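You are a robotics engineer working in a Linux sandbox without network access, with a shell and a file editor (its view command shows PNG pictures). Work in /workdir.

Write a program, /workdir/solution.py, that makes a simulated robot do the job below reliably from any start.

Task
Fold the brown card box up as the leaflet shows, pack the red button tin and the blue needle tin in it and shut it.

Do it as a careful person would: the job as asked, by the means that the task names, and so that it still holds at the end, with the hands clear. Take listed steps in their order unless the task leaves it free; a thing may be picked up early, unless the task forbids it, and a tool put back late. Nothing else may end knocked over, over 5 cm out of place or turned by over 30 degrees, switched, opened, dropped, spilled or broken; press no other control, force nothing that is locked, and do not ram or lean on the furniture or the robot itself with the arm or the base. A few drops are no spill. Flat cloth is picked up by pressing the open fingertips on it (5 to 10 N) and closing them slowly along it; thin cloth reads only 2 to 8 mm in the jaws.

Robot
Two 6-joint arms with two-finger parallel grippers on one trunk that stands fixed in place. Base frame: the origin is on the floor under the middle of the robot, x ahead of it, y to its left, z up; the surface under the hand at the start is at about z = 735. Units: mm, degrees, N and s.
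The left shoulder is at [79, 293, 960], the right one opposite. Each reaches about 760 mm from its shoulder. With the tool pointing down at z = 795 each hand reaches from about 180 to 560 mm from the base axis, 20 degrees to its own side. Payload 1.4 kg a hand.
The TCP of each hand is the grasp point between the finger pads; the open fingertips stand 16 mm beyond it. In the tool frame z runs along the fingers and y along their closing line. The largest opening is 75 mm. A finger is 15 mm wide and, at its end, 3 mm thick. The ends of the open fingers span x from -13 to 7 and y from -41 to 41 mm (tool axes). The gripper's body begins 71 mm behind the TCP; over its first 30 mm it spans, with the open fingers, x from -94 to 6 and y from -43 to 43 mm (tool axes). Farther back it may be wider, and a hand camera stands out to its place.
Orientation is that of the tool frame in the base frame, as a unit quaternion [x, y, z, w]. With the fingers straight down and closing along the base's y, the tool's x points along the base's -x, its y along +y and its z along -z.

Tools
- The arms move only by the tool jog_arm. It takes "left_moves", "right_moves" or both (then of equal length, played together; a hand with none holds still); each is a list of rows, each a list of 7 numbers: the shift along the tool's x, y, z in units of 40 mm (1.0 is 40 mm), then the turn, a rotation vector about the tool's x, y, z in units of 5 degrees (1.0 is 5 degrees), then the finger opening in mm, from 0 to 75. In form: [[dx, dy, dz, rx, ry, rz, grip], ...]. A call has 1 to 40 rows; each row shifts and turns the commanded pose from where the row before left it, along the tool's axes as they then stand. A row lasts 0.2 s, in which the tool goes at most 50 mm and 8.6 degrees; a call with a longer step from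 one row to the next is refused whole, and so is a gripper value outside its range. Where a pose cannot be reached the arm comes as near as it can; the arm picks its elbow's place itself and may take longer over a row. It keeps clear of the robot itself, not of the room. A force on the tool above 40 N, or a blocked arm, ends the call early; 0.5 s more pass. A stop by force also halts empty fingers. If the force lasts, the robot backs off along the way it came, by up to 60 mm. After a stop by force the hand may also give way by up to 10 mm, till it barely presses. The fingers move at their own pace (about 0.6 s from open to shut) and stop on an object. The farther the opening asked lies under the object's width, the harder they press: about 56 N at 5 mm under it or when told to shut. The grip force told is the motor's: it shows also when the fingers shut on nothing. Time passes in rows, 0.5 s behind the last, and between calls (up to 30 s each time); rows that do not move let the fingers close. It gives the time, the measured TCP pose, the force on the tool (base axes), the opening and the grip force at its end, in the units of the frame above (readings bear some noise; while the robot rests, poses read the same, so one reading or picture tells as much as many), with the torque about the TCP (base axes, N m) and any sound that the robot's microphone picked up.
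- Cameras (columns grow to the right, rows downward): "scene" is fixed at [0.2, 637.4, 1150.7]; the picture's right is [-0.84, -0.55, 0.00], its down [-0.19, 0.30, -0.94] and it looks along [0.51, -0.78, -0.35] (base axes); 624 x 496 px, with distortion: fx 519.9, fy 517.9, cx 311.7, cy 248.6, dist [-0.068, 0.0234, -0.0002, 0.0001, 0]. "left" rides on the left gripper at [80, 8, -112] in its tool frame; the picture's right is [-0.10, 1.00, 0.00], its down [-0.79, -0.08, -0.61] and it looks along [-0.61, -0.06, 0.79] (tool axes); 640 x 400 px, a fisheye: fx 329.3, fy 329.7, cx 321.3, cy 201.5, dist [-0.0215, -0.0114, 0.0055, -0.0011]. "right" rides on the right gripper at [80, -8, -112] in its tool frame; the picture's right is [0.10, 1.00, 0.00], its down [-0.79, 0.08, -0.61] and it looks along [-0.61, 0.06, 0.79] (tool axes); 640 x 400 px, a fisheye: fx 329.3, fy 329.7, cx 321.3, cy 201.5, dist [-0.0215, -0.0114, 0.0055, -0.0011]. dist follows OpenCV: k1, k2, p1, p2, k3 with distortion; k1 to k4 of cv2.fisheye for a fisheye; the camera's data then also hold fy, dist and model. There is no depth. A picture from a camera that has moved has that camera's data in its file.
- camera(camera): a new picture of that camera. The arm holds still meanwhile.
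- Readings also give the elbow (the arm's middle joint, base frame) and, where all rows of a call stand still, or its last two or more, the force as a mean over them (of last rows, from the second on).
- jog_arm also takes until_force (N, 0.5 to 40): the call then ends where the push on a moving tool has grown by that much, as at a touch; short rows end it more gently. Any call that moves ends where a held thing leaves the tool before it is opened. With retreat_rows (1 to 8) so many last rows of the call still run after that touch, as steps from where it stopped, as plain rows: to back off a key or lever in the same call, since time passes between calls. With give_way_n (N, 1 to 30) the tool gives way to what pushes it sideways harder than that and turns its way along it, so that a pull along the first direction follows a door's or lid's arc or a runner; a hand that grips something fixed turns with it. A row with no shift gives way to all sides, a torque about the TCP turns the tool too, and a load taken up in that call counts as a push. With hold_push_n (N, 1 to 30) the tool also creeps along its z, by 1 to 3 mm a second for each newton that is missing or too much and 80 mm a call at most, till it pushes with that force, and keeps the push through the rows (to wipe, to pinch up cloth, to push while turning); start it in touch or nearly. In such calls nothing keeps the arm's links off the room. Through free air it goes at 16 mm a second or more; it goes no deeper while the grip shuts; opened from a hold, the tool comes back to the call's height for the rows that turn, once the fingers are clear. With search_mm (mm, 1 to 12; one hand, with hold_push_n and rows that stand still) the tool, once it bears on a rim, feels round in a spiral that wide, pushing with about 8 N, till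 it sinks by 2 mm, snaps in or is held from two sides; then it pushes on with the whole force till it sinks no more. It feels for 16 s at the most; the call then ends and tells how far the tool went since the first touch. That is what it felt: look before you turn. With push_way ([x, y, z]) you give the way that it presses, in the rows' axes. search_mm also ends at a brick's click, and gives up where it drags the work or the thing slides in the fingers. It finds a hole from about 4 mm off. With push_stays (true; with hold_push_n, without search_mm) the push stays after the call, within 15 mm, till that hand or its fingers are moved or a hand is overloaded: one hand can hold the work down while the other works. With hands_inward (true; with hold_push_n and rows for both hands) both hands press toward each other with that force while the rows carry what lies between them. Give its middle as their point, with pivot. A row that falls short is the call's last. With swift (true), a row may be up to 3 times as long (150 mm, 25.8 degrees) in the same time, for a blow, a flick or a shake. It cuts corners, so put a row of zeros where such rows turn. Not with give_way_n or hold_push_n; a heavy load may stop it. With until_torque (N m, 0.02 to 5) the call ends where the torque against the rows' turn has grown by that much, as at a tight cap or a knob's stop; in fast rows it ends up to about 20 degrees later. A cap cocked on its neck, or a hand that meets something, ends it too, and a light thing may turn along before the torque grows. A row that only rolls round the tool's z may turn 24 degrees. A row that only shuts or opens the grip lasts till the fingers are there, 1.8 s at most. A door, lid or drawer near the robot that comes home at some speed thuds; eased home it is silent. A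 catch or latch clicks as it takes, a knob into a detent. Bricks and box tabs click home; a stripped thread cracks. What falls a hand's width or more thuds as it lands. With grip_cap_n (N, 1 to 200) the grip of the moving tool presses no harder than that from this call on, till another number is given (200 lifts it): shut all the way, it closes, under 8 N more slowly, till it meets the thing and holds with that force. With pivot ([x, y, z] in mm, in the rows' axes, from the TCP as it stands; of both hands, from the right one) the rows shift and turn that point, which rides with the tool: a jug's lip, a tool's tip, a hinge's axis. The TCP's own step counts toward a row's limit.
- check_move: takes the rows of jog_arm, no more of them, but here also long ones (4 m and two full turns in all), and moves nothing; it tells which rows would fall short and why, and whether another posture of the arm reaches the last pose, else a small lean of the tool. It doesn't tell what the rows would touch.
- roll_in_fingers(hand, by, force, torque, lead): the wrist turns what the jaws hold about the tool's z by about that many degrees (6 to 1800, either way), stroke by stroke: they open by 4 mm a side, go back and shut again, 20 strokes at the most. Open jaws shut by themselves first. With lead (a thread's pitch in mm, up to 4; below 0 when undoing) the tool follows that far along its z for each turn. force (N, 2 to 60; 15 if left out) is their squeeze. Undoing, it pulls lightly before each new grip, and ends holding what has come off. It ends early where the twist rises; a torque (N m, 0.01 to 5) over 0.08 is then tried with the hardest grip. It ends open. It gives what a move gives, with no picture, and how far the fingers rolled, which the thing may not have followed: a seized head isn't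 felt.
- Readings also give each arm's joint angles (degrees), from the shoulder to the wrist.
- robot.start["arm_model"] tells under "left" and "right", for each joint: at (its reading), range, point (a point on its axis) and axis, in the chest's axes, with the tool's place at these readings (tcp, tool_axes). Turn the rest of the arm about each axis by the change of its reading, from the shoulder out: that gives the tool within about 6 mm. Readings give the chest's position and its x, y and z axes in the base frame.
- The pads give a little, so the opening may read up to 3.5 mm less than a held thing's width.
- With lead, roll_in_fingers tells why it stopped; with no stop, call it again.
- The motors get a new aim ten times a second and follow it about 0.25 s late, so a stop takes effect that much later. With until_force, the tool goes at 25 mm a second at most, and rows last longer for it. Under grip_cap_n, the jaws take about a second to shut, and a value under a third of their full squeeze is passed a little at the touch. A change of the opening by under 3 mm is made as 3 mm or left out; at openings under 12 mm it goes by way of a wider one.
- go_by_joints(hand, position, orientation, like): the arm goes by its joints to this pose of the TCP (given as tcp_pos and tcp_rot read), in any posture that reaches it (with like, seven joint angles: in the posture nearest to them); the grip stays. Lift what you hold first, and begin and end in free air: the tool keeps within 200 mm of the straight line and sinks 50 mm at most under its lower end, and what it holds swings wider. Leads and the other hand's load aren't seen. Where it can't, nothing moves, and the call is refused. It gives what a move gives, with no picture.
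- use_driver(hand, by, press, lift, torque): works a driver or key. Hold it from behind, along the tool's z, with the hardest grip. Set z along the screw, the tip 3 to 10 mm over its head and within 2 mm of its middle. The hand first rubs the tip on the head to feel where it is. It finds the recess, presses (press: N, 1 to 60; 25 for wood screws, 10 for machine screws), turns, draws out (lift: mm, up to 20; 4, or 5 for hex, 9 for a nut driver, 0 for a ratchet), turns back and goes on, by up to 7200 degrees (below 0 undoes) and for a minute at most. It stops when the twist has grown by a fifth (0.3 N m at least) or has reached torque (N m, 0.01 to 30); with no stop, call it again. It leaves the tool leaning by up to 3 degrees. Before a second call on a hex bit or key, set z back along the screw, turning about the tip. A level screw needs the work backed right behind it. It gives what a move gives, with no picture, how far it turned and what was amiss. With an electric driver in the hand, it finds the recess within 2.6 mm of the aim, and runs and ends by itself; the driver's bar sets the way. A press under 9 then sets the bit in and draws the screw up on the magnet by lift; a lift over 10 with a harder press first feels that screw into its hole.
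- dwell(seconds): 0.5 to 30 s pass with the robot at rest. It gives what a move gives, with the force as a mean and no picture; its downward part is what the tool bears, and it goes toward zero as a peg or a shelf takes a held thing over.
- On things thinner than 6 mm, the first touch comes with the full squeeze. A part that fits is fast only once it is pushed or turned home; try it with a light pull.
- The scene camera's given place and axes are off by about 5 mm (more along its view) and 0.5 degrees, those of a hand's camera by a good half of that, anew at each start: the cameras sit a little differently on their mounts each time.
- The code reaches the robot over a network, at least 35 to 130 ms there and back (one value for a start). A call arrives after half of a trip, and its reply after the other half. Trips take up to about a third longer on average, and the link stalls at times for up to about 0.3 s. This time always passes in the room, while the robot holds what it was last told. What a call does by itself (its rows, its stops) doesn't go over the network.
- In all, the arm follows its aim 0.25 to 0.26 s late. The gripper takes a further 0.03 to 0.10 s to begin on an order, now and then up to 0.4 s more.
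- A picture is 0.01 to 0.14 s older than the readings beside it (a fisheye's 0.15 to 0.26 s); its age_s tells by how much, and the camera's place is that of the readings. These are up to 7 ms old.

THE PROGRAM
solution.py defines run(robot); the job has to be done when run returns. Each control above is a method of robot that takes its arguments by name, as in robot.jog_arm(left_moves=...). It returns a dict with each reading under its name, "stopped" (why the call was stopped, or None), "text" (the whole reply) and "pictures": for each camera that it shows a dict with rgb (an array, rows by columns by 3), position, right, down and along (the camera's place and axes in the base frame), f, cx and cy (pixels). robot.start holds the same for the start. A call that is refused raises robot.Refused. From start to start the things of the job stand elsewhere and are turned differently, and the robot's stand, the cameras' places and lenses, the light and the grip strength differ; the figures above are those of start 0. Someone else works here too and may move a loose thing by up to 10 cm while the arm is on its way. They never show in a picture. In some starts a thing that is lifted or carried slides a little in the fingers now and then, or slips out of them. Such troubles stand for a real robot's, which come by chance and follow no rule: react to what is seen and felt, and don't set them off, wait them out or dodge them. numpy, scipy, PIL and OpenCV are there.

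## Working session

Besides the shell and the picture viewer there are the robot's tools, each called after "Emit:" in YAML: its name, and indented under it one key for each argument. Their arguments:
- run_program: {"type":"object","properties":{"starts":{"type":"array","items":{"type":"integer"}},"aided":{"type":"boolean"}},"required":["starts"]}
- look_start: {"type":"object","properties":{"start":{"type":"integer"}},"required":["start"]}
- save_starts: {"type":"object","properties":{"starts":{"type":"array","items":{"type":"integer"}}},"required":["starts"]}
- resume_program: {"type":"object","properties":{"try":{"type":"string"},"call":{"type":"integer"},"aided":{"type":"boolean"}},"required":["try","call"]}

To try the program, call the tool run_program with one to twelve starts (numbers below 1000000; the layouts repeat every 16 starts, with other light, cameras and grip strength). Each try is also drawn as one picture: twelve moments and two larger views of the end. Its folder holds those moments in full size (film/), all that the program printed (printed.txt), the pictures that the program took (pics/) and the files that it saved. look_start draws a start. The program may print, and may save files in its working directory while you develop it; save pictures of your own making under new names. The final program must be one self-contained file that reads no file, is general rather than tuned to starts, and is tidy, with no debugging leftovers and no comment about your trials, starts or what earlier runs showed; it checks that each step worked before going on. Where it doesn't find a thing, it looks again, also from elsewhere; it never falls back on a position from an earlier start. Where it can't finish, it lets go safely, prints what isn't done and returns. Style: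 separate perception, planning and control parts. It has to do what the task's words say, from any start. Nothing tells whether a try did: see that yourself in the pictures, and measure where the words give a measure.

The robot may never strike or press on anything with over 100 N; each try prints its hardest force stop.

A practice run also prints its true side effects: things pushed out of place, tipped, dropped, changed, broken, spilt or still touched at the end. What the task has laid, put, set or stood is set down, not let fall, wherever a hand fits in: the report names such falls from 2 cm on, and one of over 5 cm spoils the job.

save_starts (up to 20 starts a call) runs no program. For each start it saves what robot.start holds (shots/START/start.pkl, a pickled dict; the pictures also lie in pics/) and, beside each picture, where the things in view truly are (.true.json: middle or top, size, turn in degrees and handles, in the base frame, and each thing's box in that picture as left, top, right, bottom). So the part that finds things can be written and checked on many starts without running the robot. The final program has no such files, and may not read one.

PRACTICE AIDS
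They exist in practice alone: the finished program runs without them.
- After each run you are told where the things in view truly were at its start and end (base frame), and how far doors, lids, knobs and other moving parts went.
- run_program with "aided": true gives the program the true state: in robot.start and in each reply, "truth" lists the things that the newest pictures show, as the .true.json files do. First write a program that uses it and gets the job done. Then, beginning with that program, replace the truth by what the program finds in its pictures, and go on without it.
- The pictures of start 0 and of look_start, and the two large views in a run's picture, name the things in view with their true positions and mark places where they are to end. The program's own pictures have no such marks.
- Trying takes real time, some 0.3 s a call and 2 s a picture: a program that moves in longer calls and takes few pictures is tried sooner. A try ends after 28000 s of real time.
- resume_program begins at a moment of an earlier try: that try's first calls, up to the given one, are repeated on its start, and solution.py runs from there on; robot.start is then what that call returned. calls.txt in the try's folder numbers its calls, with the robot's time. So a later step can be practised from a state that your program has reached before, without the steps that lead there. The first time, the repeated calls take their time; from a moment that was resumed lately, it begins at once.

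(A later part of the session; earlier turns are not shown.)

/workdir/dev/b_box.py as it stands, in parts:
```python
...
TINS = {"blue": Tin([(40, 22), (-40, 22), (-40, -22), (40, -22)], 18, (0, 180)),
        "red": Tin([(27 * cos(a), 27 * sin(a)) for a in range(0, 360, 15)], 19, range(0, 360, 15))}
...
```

```bash
cd /workdir; cat > o.sh <<'E'
# o.sh run_start [from to]: summary, or detail between calls
f=/workdir/runs/$1/out.txt
if [ -z "$2" ]; then grep -v '^    \|^  locate\|^  plan\|^  tin\|^stations\|^  File\|^Traceback\|^TINS' $f | tr -s ' ' | cut -c1-150
else awk -v a=$2 -v b=$3 '{n=($1~/^[0-9]+$/)?$1:(($2~/^[0-9]+$/)?$2:n)} n+0>=a&&n+0<=b' $f | tr -s ' ' | cut -c1-190; fi
E
for s in 3 9 10 12; do echo == $s; sh o.sh 045_start$s; done; sh o.sh 045_start12 74 112
```

```text
== 3
 carry blue [ 290. -265. 731.3]
LOOK 42 t64 [456 -25 y-31]<453 -28 y-31> q0.97
 carry red [570. 195. 731.3]
LOOK 66 t99 [456 -25 y-31]<453 -28 y-31> q0.97
LOOK 93 t144 [458 -24 y-31]<453 -27 y-31> q0.89 ls=87/86 lfe=-18/-18 lbe=-17/-18
!! 107 ['stopped in row 16 (right hand): the force on the tool passed its limit at 43 N (the readings are from after the stop); the commanded pose is 
folding up the right side: a move fell short (stopped in row 16 (right hand): the force on the tool passed its limit at 43 N (the readings are from af
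LOOK 118 t184 [462 -17 y-32]<458 -18 y-33> q0.73 rs=84/84 rfe=-12/-12 rbe=-12/-12
LOOK 134 t215 [462 -16 y-32]<458 -19 y-32> q0.78 rs=69/69 rfe=-11/-12 rbe=-13/-12
LOOK 150 t246 [462 -17 y-32]<458 -19 y-32> q0.78 rs=68/69 rfe=-11/-11 rbe=-13/-12
LOOK 166 t276 [462 -17 y-32]<458 -19 y-32> q0.78 rs=68/68 rfe=-11/-11 rbe=-13/-12
LOOK 182 t307 [462 -17 y-32]<458 -19 y-32> q0.80 rs=67/68 rfe=-11/-11 rbe=-13/-12
<run_path>.Unfinished: folding up the right side

real 407 cpu 32
== 9
 carry red [260. 290. 731.7]
LOOK 42 t72 [346 -92 y7]<343 -89 y8> q0.98
!! 62 ['stopped in row 16 (left hand): the force on the tool passed its limit at 42 N (the readings are from after the stop); the commanded pose is no
folding up the left side: a move fell short (stopped in row 16 (left hand): the force on the tool passed its limit at 42 N (the readings are from afte
LOOK 73 t113 [347 -93 y8]<343 -89 y8> q0.86 ls=77/78 lfe=-14/-14 lbe=-14/-14
LOOK 89 t143 [349 -89 y8]<344 -87 y8> q0.83 ls=95/95 lfe=-44/-44 lbe=-40/-44
LOOK 110 t190 [349 -89 y8]<345 -87 y8> q0.80 rs=93/92 rfe=-39/-39 rbe=-38/-39
LOOK 122 t212 [349 -2 y-0]<344 0 y0> q0.76
!! 129 ["left hand out of reach, approached as far as the arm can: row 9 (row 9: the arm would meet the robot's body; short by 8.0 mm and 4.0 degrees)
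folding in the left front ear: a move fell short (out of reach)
!! 130 ["left hand out of reach, approached as far as the arm can: row 6 (row 6: the arm would meet the robot's body; short by 8.0 mm and 0.0 degrees)
LOOK 140 t238 [358 -5 y-1]<340 -3 y0> q0.60 lfe=0/5 rfe=-34/-39
!! 147 ["left hand out of reach, approached as far as the arm can: row 6 (row 6: the arm would meet the robot's body; short by 4.0 mm and 2.0 degrees)
folding in the left front ear: a move fell short (out of reach)
!! 148 ["left hand out of reach, approached as far as the arm can: row 6 (row 6: the arm would meet the robot's body; short by 5.0 mm and 0.0 degrees)
LOOK 158 t264 [339 -8 y-1]<334 -5 y0> q0.70 lfe=6/5
!! 165 ["left hand out of reach, approached as far as the arm can: row 5 (row 5: the arm would meet the robot's body; short by 4.0 mm and 2.0 degrees)
folding in the left front ear: a move fell short (out of reach)
!! 166 ["left hand out of reach, approached as far as the arm can: row 4 (row 4: the arm would meet the robot's body; short by 14.0 mm and 0.0 degrees
LOOK 176 t290 [334 -9 y-1]<329 -8 y0> q0.65 lfe=5/5
!! 183 ["left hand out of reach, approached as far as the arm can: row 5 (row 5: the arm would meet the robot's body; short by 8.0 mm and 4.0 degrees)
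folding in the left front ear: a move fell short (out of reach)
!! 184 ["left hand out of reach, approached as far as the arm can: row 6 (row 6: the arm would meet the robot's body; short by 9.0 mm and 0.0 degrees)
LOOK 194 t316 [329 -13 y-1]<325 -12 y-1> q0.65 lfe=5/5
!! 201 ["left hand out of reach, approached as far as the arm can: row 4 (row 4: the arm would meet the robot's body; short by 7.0 mm and 3.0 degrees)
folding in the left front ear: a move fell short (out of reach)
LOOK 212 t342 [325 -16 y-1]<321 -15 y-1> q0.64 lfe=5/5
<run_path>.Unfinished: folding in the left front ear

real 417 cpu 27
== 10
 carry blue [ 380. -310. 732.7]
!! 34 ['stopped in row 8 (right hand): the held thing left the tool; the commanded pose is now the measured one']
putting the blue tin aside: a move fell short (stopped in row 8 (right hand): the held thing left the tool; the commanded pose is now the measured one
LOOK 45 t68 [422 4 y-26]<426 3 y-26> q0.97
 carry red [465. 305. 732.7]
LOOK 69 t100 [423 4 y-26]<426 3 y-26> q0.97
LOOK 96 t144 [424 4 y-26]<427 3 y-26> q0.87 ls=92/91 lfe=-37/-37 lbe=-36/-37
!! 110 ['stopped in row 16 (right hand): the force on the tool passed its limit at 42 N (the readings are from after the stop); the commanded pose is 
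folding up the right side: a move fell short (stopped in row 16 (right hand): the force on the tool passed its limit at 42 N (the readings are from af
LOOK 121 t184 [428 13 y-27]<431 14 y-27> q0.69 rs=83/84 rfe=-10/-10 rbe=-10/-11
LOOK 137 t215 [428 12 y-27]<431 13 y-27> q0.82 rs=66/67 rfe=-5/-10 rbe=-12/-10
LOOK 153 t245 [428 12 y-27]<432 13 y-27> q0.82 rs=66/67 rfe=-5/-9 rbe=-12/-10
LOOK 169 t276 [430 11 y-27]<433 12 y-27> q0.83 rs=66/67 rfe=-5/-9 rbe=-12/-10
LOOK 185 t307 [431 10 y-28]<434 11 y-28> q0.82 rs=66/67 rfe=-5/-9 rbe=-12/-10
<run_path>.Unfinished: folding up the right side

real 400 cpu 31
== 12
 carry blue [ 380. -310. 731.2]
LOOK 42 t64 [435 0 y37]<427 3 y37> q0.98
 carry red [450. 315. 731.2]
LOOK 66 t95 [435 0 y37]<427 3 y37> q0.98
!! 86 ['stopped in row 16 (left hand): the force on the tool passed its limit at 46 N (the readings are from after the stop); the commanded pose is no
folding up the left side: a move fell short (stopped in row 16 (left hand): the force on the tool passed its limit at 46 N (the readings are from afte
LOOK 97 t136 [437 -2 y37]<428 0 y37> q0.88 ls=77/78 lfe=-13/-14 lbe=-13/-14
LOOK 113 t170 [437 -1 y37]<428 1 y37> q0.88 ls=69/71 lfe=-12/-13 lbe=-15/-14
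LOOK 129 t200 [437 -1 y37]<428 1 y37> q0.89 ls=69/71 lfe=-12/-13 lbe=-14/-14
LOOK 145 t230 [436 -1 y37]<427 2 y37> q0.88 ls=69/70 lfe=-12/-12 lbe=-14/-13
LOOK 161 t261 [436 0 y37]<427 2 y37> q0.89 ls=68/70 lfe=-11/-12 lbe=-14/-13
<run_path>.Unfinished: folding up the left side

real 339 cpu 30
 locate 76 l [ 0.6 1.8 -1.3 0. ] 100/104
 locate 77 r [ 1.2 1.7 -2.2 0.2] 109/111
 78 r [ -3.2 -27.3 -1.8] e[-3.2 -2.3 -1.8] F[-4 -1 20] 
 79 l [ -1.3 128.8 -1.2] e[-1.3 0.3 0.8] F[-1 3 10] 
 80 l [ -3.9 120.2 -0.2] e[-3.9 0.1 1.8] F[-2 16 11] 
 81 l [ 6.2 70.2 37.2] e[ 6.2 -39. 6. ] F[-2 2 0] ls=7
 82 l [ 0.5 120.8 42.4] e[ 0.5 -1.7 -2.2] F[ 1 -5 -2] <427 4 736 y37 t0>
 83 l [ 0.7 129.4 9.8] e[ 0.7 1.2 -2. ] F[ 1 -4 -2] w55.0/0.0N 
 84 l [ -0.9 132.8 -1.3] e[-0.9 4.7 0.9] F[-2 7 21] 
 85 l [ -2.6 128.9 -0.1] e[-2.6 8.8 2. ] F[-1 17 26] w31.7/4.2N 
!! 86 ['stopped in row 16 (left hand): the force on the tool passed its limit at 46 N (the readings are from after the stop); the commanded pose is now the me']
folding up the left side: a move fell short (stopped in row 16 (left hand): the force on the tool passed its limit at 46 N (the readings are from after the stop); the commanded pose is now t
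LOOK 97 t136 [437 -2 y37]<428 0 y37> q0.88 ls=77/78 lfe=-13/-14 lbe=-13/-14
 plan l ease 27 z[ 0.3 -0.4 -0.9]; hold [ 0. -25.] ease 46 apart 35 card 52
 locate 101 l [ 1. 1.4 -1.1 -0. ] 71/81
 locate 102 r [-1.1 1.2 -2.2 0.1] 165/174
 103 r [ -1.8 -28.5 -1.5] e[-1.8 -3.5 -1.5] F[ 1 -1 19] <428 0 736 y37 t0> lbe=-14 lfe=-14 ls=78
 104 l [-0.7 93.5 37.7] e[-0.7 -0.6 -0.4] F[-2 0 2] 
 105 l [ 0.1 85.4 37.8] e[ 0.1 -0.6 -0.3] F[-1 2 0] 
 106 l [-0.1 37.1 5.3] e[-0.1 0.4 -0.2] F[0 1 9] ls=72
 108 l [ 0.3 80.2 39.5] e[ 0.3 -5. 0.4] F[ 2 -4 -2] 
```

```bash
cd /workdir && sh o.sh 045_start10 80 110; sh o.sh 045_start3 99 107;  sh o.sh 045_start9 54 62; sh o.sh 045_start9 79 86; sh o.sh 045_start10 25 52
```

```text
 locate 80 r [ 0.4 -0.4 -1.2 -0.1] 118/121
 81 r [ -2.9 -31. -3. ] e[-2.9 -6. -3. ] F[ 0 -2 21] 
 82 l [ -0.8 129.7 -1.8] e[-0.8 1.2 0.2] F[ 2 1 10] 
 83 l [ -0.5 118.6 -1.2] e[-0.5 -1.5 0.8] F[ 2 13 8] 
 84 l [-1.5 88.7 27. ] e[ -1.5 -20.4 -4.2] F[ 2 -1 0] ls=9
 85 l [ 0. 121.1 40.9] e[ 0. -1.4 -3.6] F[ 0 0 -2] 
 86 l [ 1.2 128.4 12.1] e[1.2 0.3 0.3] F[1 0 1] w46.5/0.0N 
 87 l [ -0.2 128.6 -1.3] e[-0.2 0.5 0.8] F[-4 0 7] 
 88 l [ -0.6 117.7 -0.7] e[-0.6 -2.4 1.5] F[ 0 11 8] 
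 89 l [-1.4 42.1 20.7] e[-1.4 3.9 8.7] F[-7 10 24] lbe=-20 lfe=-20 ls=145
 91 l [-0.1 86.9 35.1] e[-0.1 -1.7 -3.1] F[-2 -1 0] lbe=-37 lfe=-37 ls=91
LOOK 96 t144 [424 4 y-26]<427 3 y-26> q0.87 ls=92/91 lfe=-37/-37 lbe=-36/-37
 plan r ease 67 z[ 0.3 0.2 -1. ]; hold [ 0. 25.] ease 18 apart 27 card -3
 locate 100 r [-0. -1. -1.9 0.2] 130/151
 locate 101 l [ 0.5 -0.9 -2. -0.1] 111/159
 102 l [-4.5 27.9 -2.1] e[-4.5 2.9 -2.1] F[-2 1 20] <427 3 736 y-26 t0>
 103 r [ -0.4 -129.2 -0.8] e[-0.4 -0.7 1.2] F[ 0 0 10] 
 104 r [ -2.5 -120.2 0. ] e[-2.5 -0.1 2. ] F[ -1 -13 10] 
 105 r [ -1.6 -112.6 28.3] e[-1.6 -3.5 -3. ] F[ 1 -5 -2] rs=33
 106 r [ -0.5 -119.8 43.1] e[-0.5 2.7 -1.5] F[ 1 3 -2] rs=11
 107 r [ 0.6 -127.6 10.9] e[ 0.6 0.5 -0.9] F[ 0 0 -2] w52.2/0.1N 
 108 r [ -0.9 -131.3 -1. ] e[-0.9 -3.2 1.2] F[-2 -6 17] <428 3 736 y-26 t0>
 109 r [ -1.7 -127.1 -0. ] e[-1.7 -6.9 2.1] F[ -4 -19 23] <427 3 736 y-26 t0>
!! 110 ['stopped in row 16 (right hand): the force on the tool passed its limit at 42 N (the readings are from after the stop); the commanded pose is now the m']
folding up the right side: a move fell short (stopped in row 16 (right hand): the force on the tool passed its limit at 42 N (the readings are from after the stop); the commanded pose is now
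 99 l [-4.1 26.8 -2.6] e[-4.1 1.8 -2.6] F[-1 1 19] <455 -29 736 y-31 t0>
 100 r [ -0.7 -128.9 -1. ] e[-0.7 -0.4 1. ] F[ 0 -2 10] 
 101 r [ -2.5 -121.2 0.4] e[-2.5 -1.1 2.4] F[ 1 -9 11] 
 102 r [ -1.2 -114.7 26.8] e[-1.2 -5.5 -4.5] F[ 0 -9 -2] rs=32
 103 r [ -0.1 -121. 42.5] e[-0.1 1.4 -2. ] F[2 4 0] rs=10
 104 r [ 0.5 -129.8 10.7] e[ 0.5 -1.7 -1.2] F[ 2 2 -2] w59.0/0.0N 
 105 r [ -0.9 -134.5 -0.9] e[-0.9 -6.4 1.2] F[ 0 -5 18] 
 106 r [ -1.3 -130.5 -0.2] e[ -1.3 -10.4 2. ] F[ 0 -17 23] 
!! 107 ['stopped in row 16 (right hand): the force on the tool passed its limit at 43 N (the readings are from after the stop); the commanded pose is now the m']
folding up the right side: a move fell short (stopped in row 16 (right hand): the force on the tool passed its limit at 43 N (the readings are from after the stop); the commanded pose is now
 54 r [ -3.3 -27.1 -1.7] e[-3.3 -2.1 -1.7] F[-2 -2 25] <343 -87 736 y8 t0>
 55 l [ -0.2 129. -1.7] e[-0.2 0.5 0.3] F[ 0 -1 9] 
 56 l [ -3.3 121.5 -1.3] e[-3.3 1.4 0.7] F[-4 17 14] 
 57 l [ 7.3 75.4 34.2] e[ 7.3 -33.7 2.9] F[-2 2 -1] ls=6
 58 l [ -0.3 120.9 44. ] e[-0.3 -1.5 -0.6] F[ 2 -4 -2] 
 59 l [ 1. 128.8 9.4] e[ 1. 0.7 -2.4] F[ 1 -1 0] w54.4/0.1N 
 60 l [ -1.5 131.7 -1.9] e[-1.5 3.5 0.2] F[ 0 1 15] 
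 61 l [ -2.1 121.8 -0.3] e[-2.1 1.7 1.8] F[-5 15 13] 
!! 62 ['stopped in row 16 (left hand): the force on the tool passed its limit at 42 N (the readings are from after the stop); the commanded pose is now the me']
folding up the left side: a move fell short (stopped in row 16 (left hand): the force on the tool passed its limit at 42 N (the readings are from after the stop); the commanded pose is now t
 79 r [ -2.4 -28.1 -1.6] e[-2.4 -3.1 -1.6] F[-3 -2 24] <344 -88 736 y8 t0> lbe=-14 lfe=-14 ls=78
 80 l [ 0. 95.4 38.4] e[0. 1.5 0.4] F[0 0 1] 
 81 l [ 0.2 86.3 38.1] e[0.2 0.3 0. ] F[-2 4 1] 
 82 l [ 3.5 30.7 15.6] e[ 3.5 -6. 10.1] F[-3 11 22] lbe=-79 lfe=-79 ls=162
 84 l [ 0.6 83.7 39.3] e[ 0.6 -1.6 0.2] F[ 2 -3 -2] lbe=-44 lfe=-44 ls=95
 tin 28 blue [ 418. -220.] y114 fit 0.88 ([421.0, -219.0, 744.0], -66.0, 0)
!! 34 ['stopped in row 8 (right hand): the held thing left the tool; the commanded pose is now the measured one']
putting the blue tin aside: a move fell short (stopped in row 8 (right hand): the held thing left the tool; the commanded pose is now the measured one)
LOOK 45 t68 [422 4 y-26]<426 3 y-26> q0.97
 tin 51 blue [ 395. -288.] y114 fit 3.02 ([397.0, -287.0, 744.0], -65.0, 0)
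 tin 51 red [415. 221.] y-14 fit 2.13 ([418.0, 220.0, 744.0], -57.0, 0)
TINS 51
 carry red [465. 305. 732.7]
```

```bash
cd /workdir && wc -l dev/*.py && cat mk.sh o.sh
```

```text
   163 dev/a_geom.py
     1 dev/all.py
   127 dev/b_box.py
    32 dev/base0.py
   305 dev/c_see.py
    28 dev/clear.py
   185 dev/d_cal.py
    29 dev/dbg.py
    32 dev/dry.py
   400 dev/e_plan.py
    75 dev/exp.py
   176 dev/f_ctl.py
     4 dev/fake.py
    17 dev/fitv.py
   418 dev/g_job.py
    89 dev/h_dev.py
    13 dev/mont.py
    10 dev/ov.py
    56 dev/pre.py
    34 dev/rect0.py
    18 dev/rig0.py
    21 dev/t1.py
    19 dev/t10.py
    17 dev/t11.py
    15 dev/t12.py
    16 dev/t13.py
    10 dev/t14.py
    14 dev/t15.py
     9 dev/t16.py
    18 dev/t2.py
    22 dev/t3.py
    24 dev/t4.py
    12 dev/t5.py
    19 dev/t6.py
    14 dev/t7.py
    11 dev/t8.py
    16 dev/t9.py
    10 dev/t_kin.py
  2479 total
cd /workdir; cat dev/a_geom.py dev/b_box.py dev/c_see.py dev/d_cal.py dev/rig0.py dev/e_plan.py dev/f_ctl.py dev/g_job.py dev/h_dev.py - > solution.py
# o.sh run_start [from to]: summary, or detail between calls
f=/workdir/runs/$1/out.txt
if [ -z "$2" ]; then grep -v '^    \|^  locate\|^  plan\|^  tin\|^stations\|^  File\|^Traceback\|^TINS' $f | tr -s ' ' | cut -c1-150
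else awk -v a=$2 -v b=$3 '{n=($1~/^[0-9]+$/)?$1:(($2~/^[0-9]+$/)?$2:n)} n+0>=a&&n+0<=b' $f | tr -s ' ' | cut -c1-190; fi
```

```bash
cd /workdir && cat dev/a_geom.py dev/b_box.py
```

```text
from contextlib import suppress
from functools import partial
from itertools import product

import cv2
import numpy as np
from scipy.optimize import least_squares
from scipy.spatial.transform import Rotation

# ---------------------------------------------------------------------------
# Geometry: poses are 4 x 4 matrices, lengths are mm, angles are degrees.
# ---------------------------------------------------------------------------

HANDS = ("left", "right")
SIGN = {"left": 1, "right": -1}
OTHER = {"left": "right", "right": "left"}
EX, EY, EZ = np.eye(3)


def vec(*values):
    return np.array(values, float)


def unit(v):
    v = np.asarray(v, float)
    return v / np.maximum(np.linalg.norm(v, axis=-1, keepdims=True), 1e-9)


def sin(angle):
    return np.sin(np.radians(angle))


def cos(angle):
    return np.cos(np.radians(angle))


def atan2(y, x):
    return np.degrees(np.arctan2(y, x))


def wrap(angle, period=360.0):
    return (angle + period / 2) % period - period / 2


def turn(rotvec):
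    return cv2.Rodrigues(np.radians(np.asarray(rotvec, float)))[0]


def turn_of(matrix):
    return np.degrees(Rotation.from_matrix(matrix[:3, :3]).as_rotvec())


def pose(place=(0, 0, 0), axes=None):
    result = np.eye(4)
    result[:3, 3] = place
    if axes is not None:
        result[:3, :3] = axes
    return result


def inverse(frame):
    return pose(-frame[:3, :3].T @ frame[:3, 3], frame[:3, :3].T)


def apply(frame, points):
    return np.asarray(points, float) @ frame[:3, :3].T + frame[:3, 3]


def about(point, rotvec):
    """The motion that turns about a line through the point."""
    axes = turn(rotvec)
    return pose(point - axes @ point, axes)


def gap(a, b):
    """Shift and turn that lead from pose a to pose b, in the outer axes."""
    return b[:3, 3] - a[:3, 3], turn_of(b[:3, :3] @ a[:3, :3].T)


def far_apart(a, b, distance, angle):
    return (np.linalg.norm(gap(a, b), axis=1) > (distance, angle)).any()


def blend(a, b, share):
    shift, rotvec = gap(a, b)
    return pose(a[:3, 3] + share * shift, turn(share * rotvec) @ a[:3, :3])


# ---------------------------------------------------------------------------
# Model of the arms
# ---------------------------------------------------------------------------

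ARM_ROOT = {hand: vec(60, 300 * SIGN[hand], 960) for hand in HANDS}
SHOULDER_OUT, UPPER_ARM, FOREARM, FOREARM_BEND, WRIST_LINK = 20.0, 264.0, 252.24, 13.76, 74.0
WRIST_TO_TCP = vec(44, 0, 166.3)
JOINT_LOW = vec(-148, -88, 2, -88, 2, -118)
JOINT_HIGH = vec(173, 118, 175, 88, 178, 118)
JOINT_STIFFNESS = np.radians(1000 * vec(380, 450, 450, 14, 13, 13))  # N mm a degree


def arm_chain(hand, q):
    """Tool pose, and a point on and the direction of each joint's axis."""
    s = SIGN[hand]
    out = vec(cos(q[0]), -s * sin(q[0]), 0)
    across = vec(-out[1], out[0], 0)

    def ray(elevation):
        return cos(elevation) * out + sin(elevation) * EZ

    shoulder = ARM_ROOT[hand] + SHOULDER_OUT * out
    elbow = shoulder + UPPER_ARM * ray(90 - q[1])
    knuckle = elbow + FOREARM * ray(90 - q[1] - q[2] + FOREARM_BEND)
    pitch = 90 - q[1] - q[2] - q[3]
    link, normal = ray(pitch), ray(pitch + 90)
    wrist = knuckle + WRIST_LINK * link
    axes = np.column_stack([-normal, across, link])
    axes = axes @ turn(-s * (q[4] - 90) * EX) @ turn(-s * q[5] * EZ)
    points = np.array([ARM_ROOT[hand], shoulder, elbow, knuckle, wrist, wrist])
    directions = np.array([-s * EZ, across, across, across, s * normal, -s * axes[:, 2]])
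    return pose(wrist + axes @ WRIST_TO_TCP, axes), points, directions


def tool_pose(hand, q):
    return arm_chain(hand, q)[0]


def joints_for(hand, tool):
    """Elbow-up joint angles for a tool pose; the elbow's is negative beyond reach."""
    s = SIGN[hand]
    axes = tool[:3, :3]
    wrist = tool[:3, 3] - axes @ WRIST_TO_TCP - ARM_ROOT[hand]
    heading = atan2(wrist[1], wrist[0])
    out = vec(cos(heading), sin(heading), 0)
    across = vec(-out[1], out[0], 0)
    pitch = wrap(atan2(axes[2, 2], axes[:, 2] @ out) + 60) - 60
    link = cos(pitch) * out + sin(pitch) * EZ
    normal = -sin(pitch) * out + cos(pitch) * EZ
    reach = wrist - WRIST_LINK * link - SHOULDER_OUT * out
    span = np.linalg.norm(reach)
    cosine = (span**2 - UPPER_ARM**2 - FOREARM**2) / (2 * UPPER_ARM * FOREARM)
    bend = np.degrees(np.arccos(np.clip(cosine, -1, 1)))
    lift = atan2(reach[2], reach @ out) + atan2(FOREARM * sin(bend), UPPER_ARM + FOREARM * cos(bend))
    sway = -np.degrees(np.arcsin(np.clip(axes[:, 2] @ across, -1, 1)))
    rest = (np.column_stack([-normal, across, link]) @ turn(sway * EX)).T @ axes
    q = vec(-s * heading, 90 - lift, bend + FOREARM_BEND, lift - bend - FOREARM_BEND - pitch,
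            90 - s * sway, -s * atan2(rest[1, 0], rest[0, 0]))
    if cosine > 1:
        q[2] = UPPER_ARM + FOREARM - span
    return q


def joint_margin(hand, tool):
    """Degrees left to the nearest joint limit or to the stretched elbow."""
    q = joints_for(hand, tool)
    return min((q - JOINT_LOW).min(), (JOINT_HIGH - q).min(), (q[2] - FOREARM_BEND - 10) / 2)


def joint_strain(hand, tool, point, force):
    """How far the joints must be ordered beyond their place to exert a force at a point."""
    _, points, directions = arm_chain(hand, joints_for(hand, tool))
    return np.cross(directions, point - points) @ force / JOINT_STIFFNESS


# ---------------------------------------------------------------------------
# Model of the box. Its frame lies in the middle of the floor panel, with x
# toward the lid, y toward the left side and z up.
# ---------------------------------------------------------------------------

TABLE_Z = 735.0
CARD = 3.0
HALF = 76.5
WALL = 49.0
EAR_X = 73.2
LID_X = HALF + WALL
FLAP_X = 268.5
WING_Y = 71.4
TOP_X, INNER_X = -125.7, -132.7


class Panel:
    """A flat piece of the blank; its first edge is the crease to its parent."""

    def __init__(self, parent, outline):
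        self.parent = parent
        self.outline = np.array(outline, float)
        corners = np.pad(self.outline, ((0, 0), (0, 1)))
        self.rim = np.linspace(corners, np.roll(corners, -1, 0), 5, axis=1).reshape(-1, 3)
        a, b = self.outline[:2]
        self.pivot = np.append((a + b) / 2, 0)
        self.outward = np.append(unit([b[1] - a[1], a[0] - b[0]]), 0)
        if self.outward[:2] @ (self.outline.mean(0) - a) < 0:
            self.outward *= -1
        self.axis = np.cross(self.outward, EZ)


def make_panels():
    def both_halves(half):
        return [(half[0][0], -half[0][1])] + half + [(x, -y) for x, y in half[:0:-1]]

    panels = {
        "floor": Panel(None, both_halves([(-HALF, HALF), (HALF, HALF)])),
        "front": Panel("floor", both_halves([(-HALF, 76.0), (TOP_X, 76.0)])),
        "top": Panel("front", both_halves([(TOP_X, 73.5), (INNER_X, 73.5)])),
        "inner": Panel("top", both_halves([(INNER_X, 73.5), (-177.8, 70.5), (-177.8, 59), (-180.7, 56.5),
                                           (-180.7, 25), (-177.8, 22.5)])),
        "back": Panel("floor", both_halves([(HALF, 76.0), (LID_X, 76.0)])),
        "lid": Panel("back", both_halves([(LID_X, WING_Y), (FLAP_X, WING_Y)])),
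        "flap": Panel("lid", both_halves([(FLAP_X, 67), (306, 55)])),
    }
    for hand, s in SIGN.items():
        outlines = {
            "side": ("floor", [(-EAR_X, HALF), (EAR_X, HALF), (EAR_X, 125.5), (-EAR_X, 125.5)]),
            "front ear": (hand + " side", [(-EAR_X, 79.3), (-EAR_X, 123.5), (-112, 123.5), (-132, 113.4),
                                           (-132, 79.3)]),
            "back ear": (hand + " side", [(EAR_X, 79.3), (EAR_X, 123.5), (109, 123.5), (127.5, 113.6),
                                          (127.5, 79.3)]),
            "wing": ("lid", [(131, WING_Y), (259.5, WING_Y), (243.5, 112.4), (175, 112.4), (155, 101.8), (141, 91),
                             (133, 80)]),
        }
        for name, (parent, outline) in outlines.items():
            panels[f"{hand} {name}"] = Panel(parent, [(x, s * y) for x, y in outline])
    return panels


PANELS = make_panels()


def panel_frames(folds):
    """For each panel, the motion from its flat place to its folded place."""
    frames = {"floor": np.eye(4)}
    for name, panel in PANELS.items():
        if panel.parent:
            frames[name] = frames[panel.parent] @ about(panel.pivot, folds.get(name, 0.0) * panel.axis)
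    return frames


def panel_solids(folds):
    """The corners of each panel's two faces."""
    return [apply(frame, [(x, y, z) for z in (-CARD / 2, CARD / 2) for x, y in PANELS[name].outline])
            for name, frame in panel_frames(folds).items()]


class Tin:
    """A tin's shape, about the middle of its bottom; the jaws take it across its y axis."""

    def __init__(self, outline, height, turns):
        self.solid = vec(*[(x, y, z) for z in (0, height) for x, y in outline])
        self.width, self.height = 2 * self.solid[:, 1].max(), height
        self.radius = np.linalg.norm(outline, axis=1).max()
        self.turns = turns  # the turns about the upright that leave it the same


TINS = {"blue": Tin([(40, 22), (-40, 22), (-40, -22), (40, -22)], 18, (0, 180)),
        "red": Tin([(27 * cos(a), 27 * sin(a)) for a in range(0, 360, 15)], 19, range(0, 360, 15))}


# ---------------------------------------------------------------------------
# Perception
# ---------------------------------------------------------------------------


class View:
    """A picture with its lens, and the camera's pose as the robot reads it."""

    def __init__(self, picture):
        self.rgb = np.asarray(picture["rgb"])
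        self.smooth = cv2.blur(self.rgb, (3, 3))
        self.fisheye = picture.get("model") == "fisheye"
        self.dist = np.append(picture.get("dist", []), np.zeros(5))[:5]
        self.focal = vec(picture["f"], picture.get("fy", picture["f"]))
        self.centre = vec(picture["cx"], picture["cy"])
        axes = np.column_stack([picture["right"], picture["down"], picture["along"]])
        self.read_pose = pose(picture["position"], Rotation.from_matrix(axes).as_matrix())

    def project(self, camera, points):
        """Pixels of points, for a camera pose given in the points' frame."""
        p = (np.asarray(points, float) - camera[:3, 3]) @ camera[:3, :3]
        k = self.dist
        radius = np.maximum(np.hypot(p[..., 0], p[..., 1]), 1e-9)
        angle = np.minimum(np.arctan2(radius, p[..., 2]), 1.5)
        if self.fisheye:
            a2 = angle * angle
            size = angle * (1 + a2 * (k[0] + a2 * (k[1] + a2 * (k[2] + a2 * k[3]))))
        else:
            a2 = np.tan(angle) ** 2
            size = np.tan(angle) * (1 + a2 * (k[0] + a2 * (k[1] + a2 * k[4])))
            size = np.where(angle > 0.9, 9.0, size)
        return self.centre + self.focal * p[..., :2] * (size / radius)[..., None]
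```

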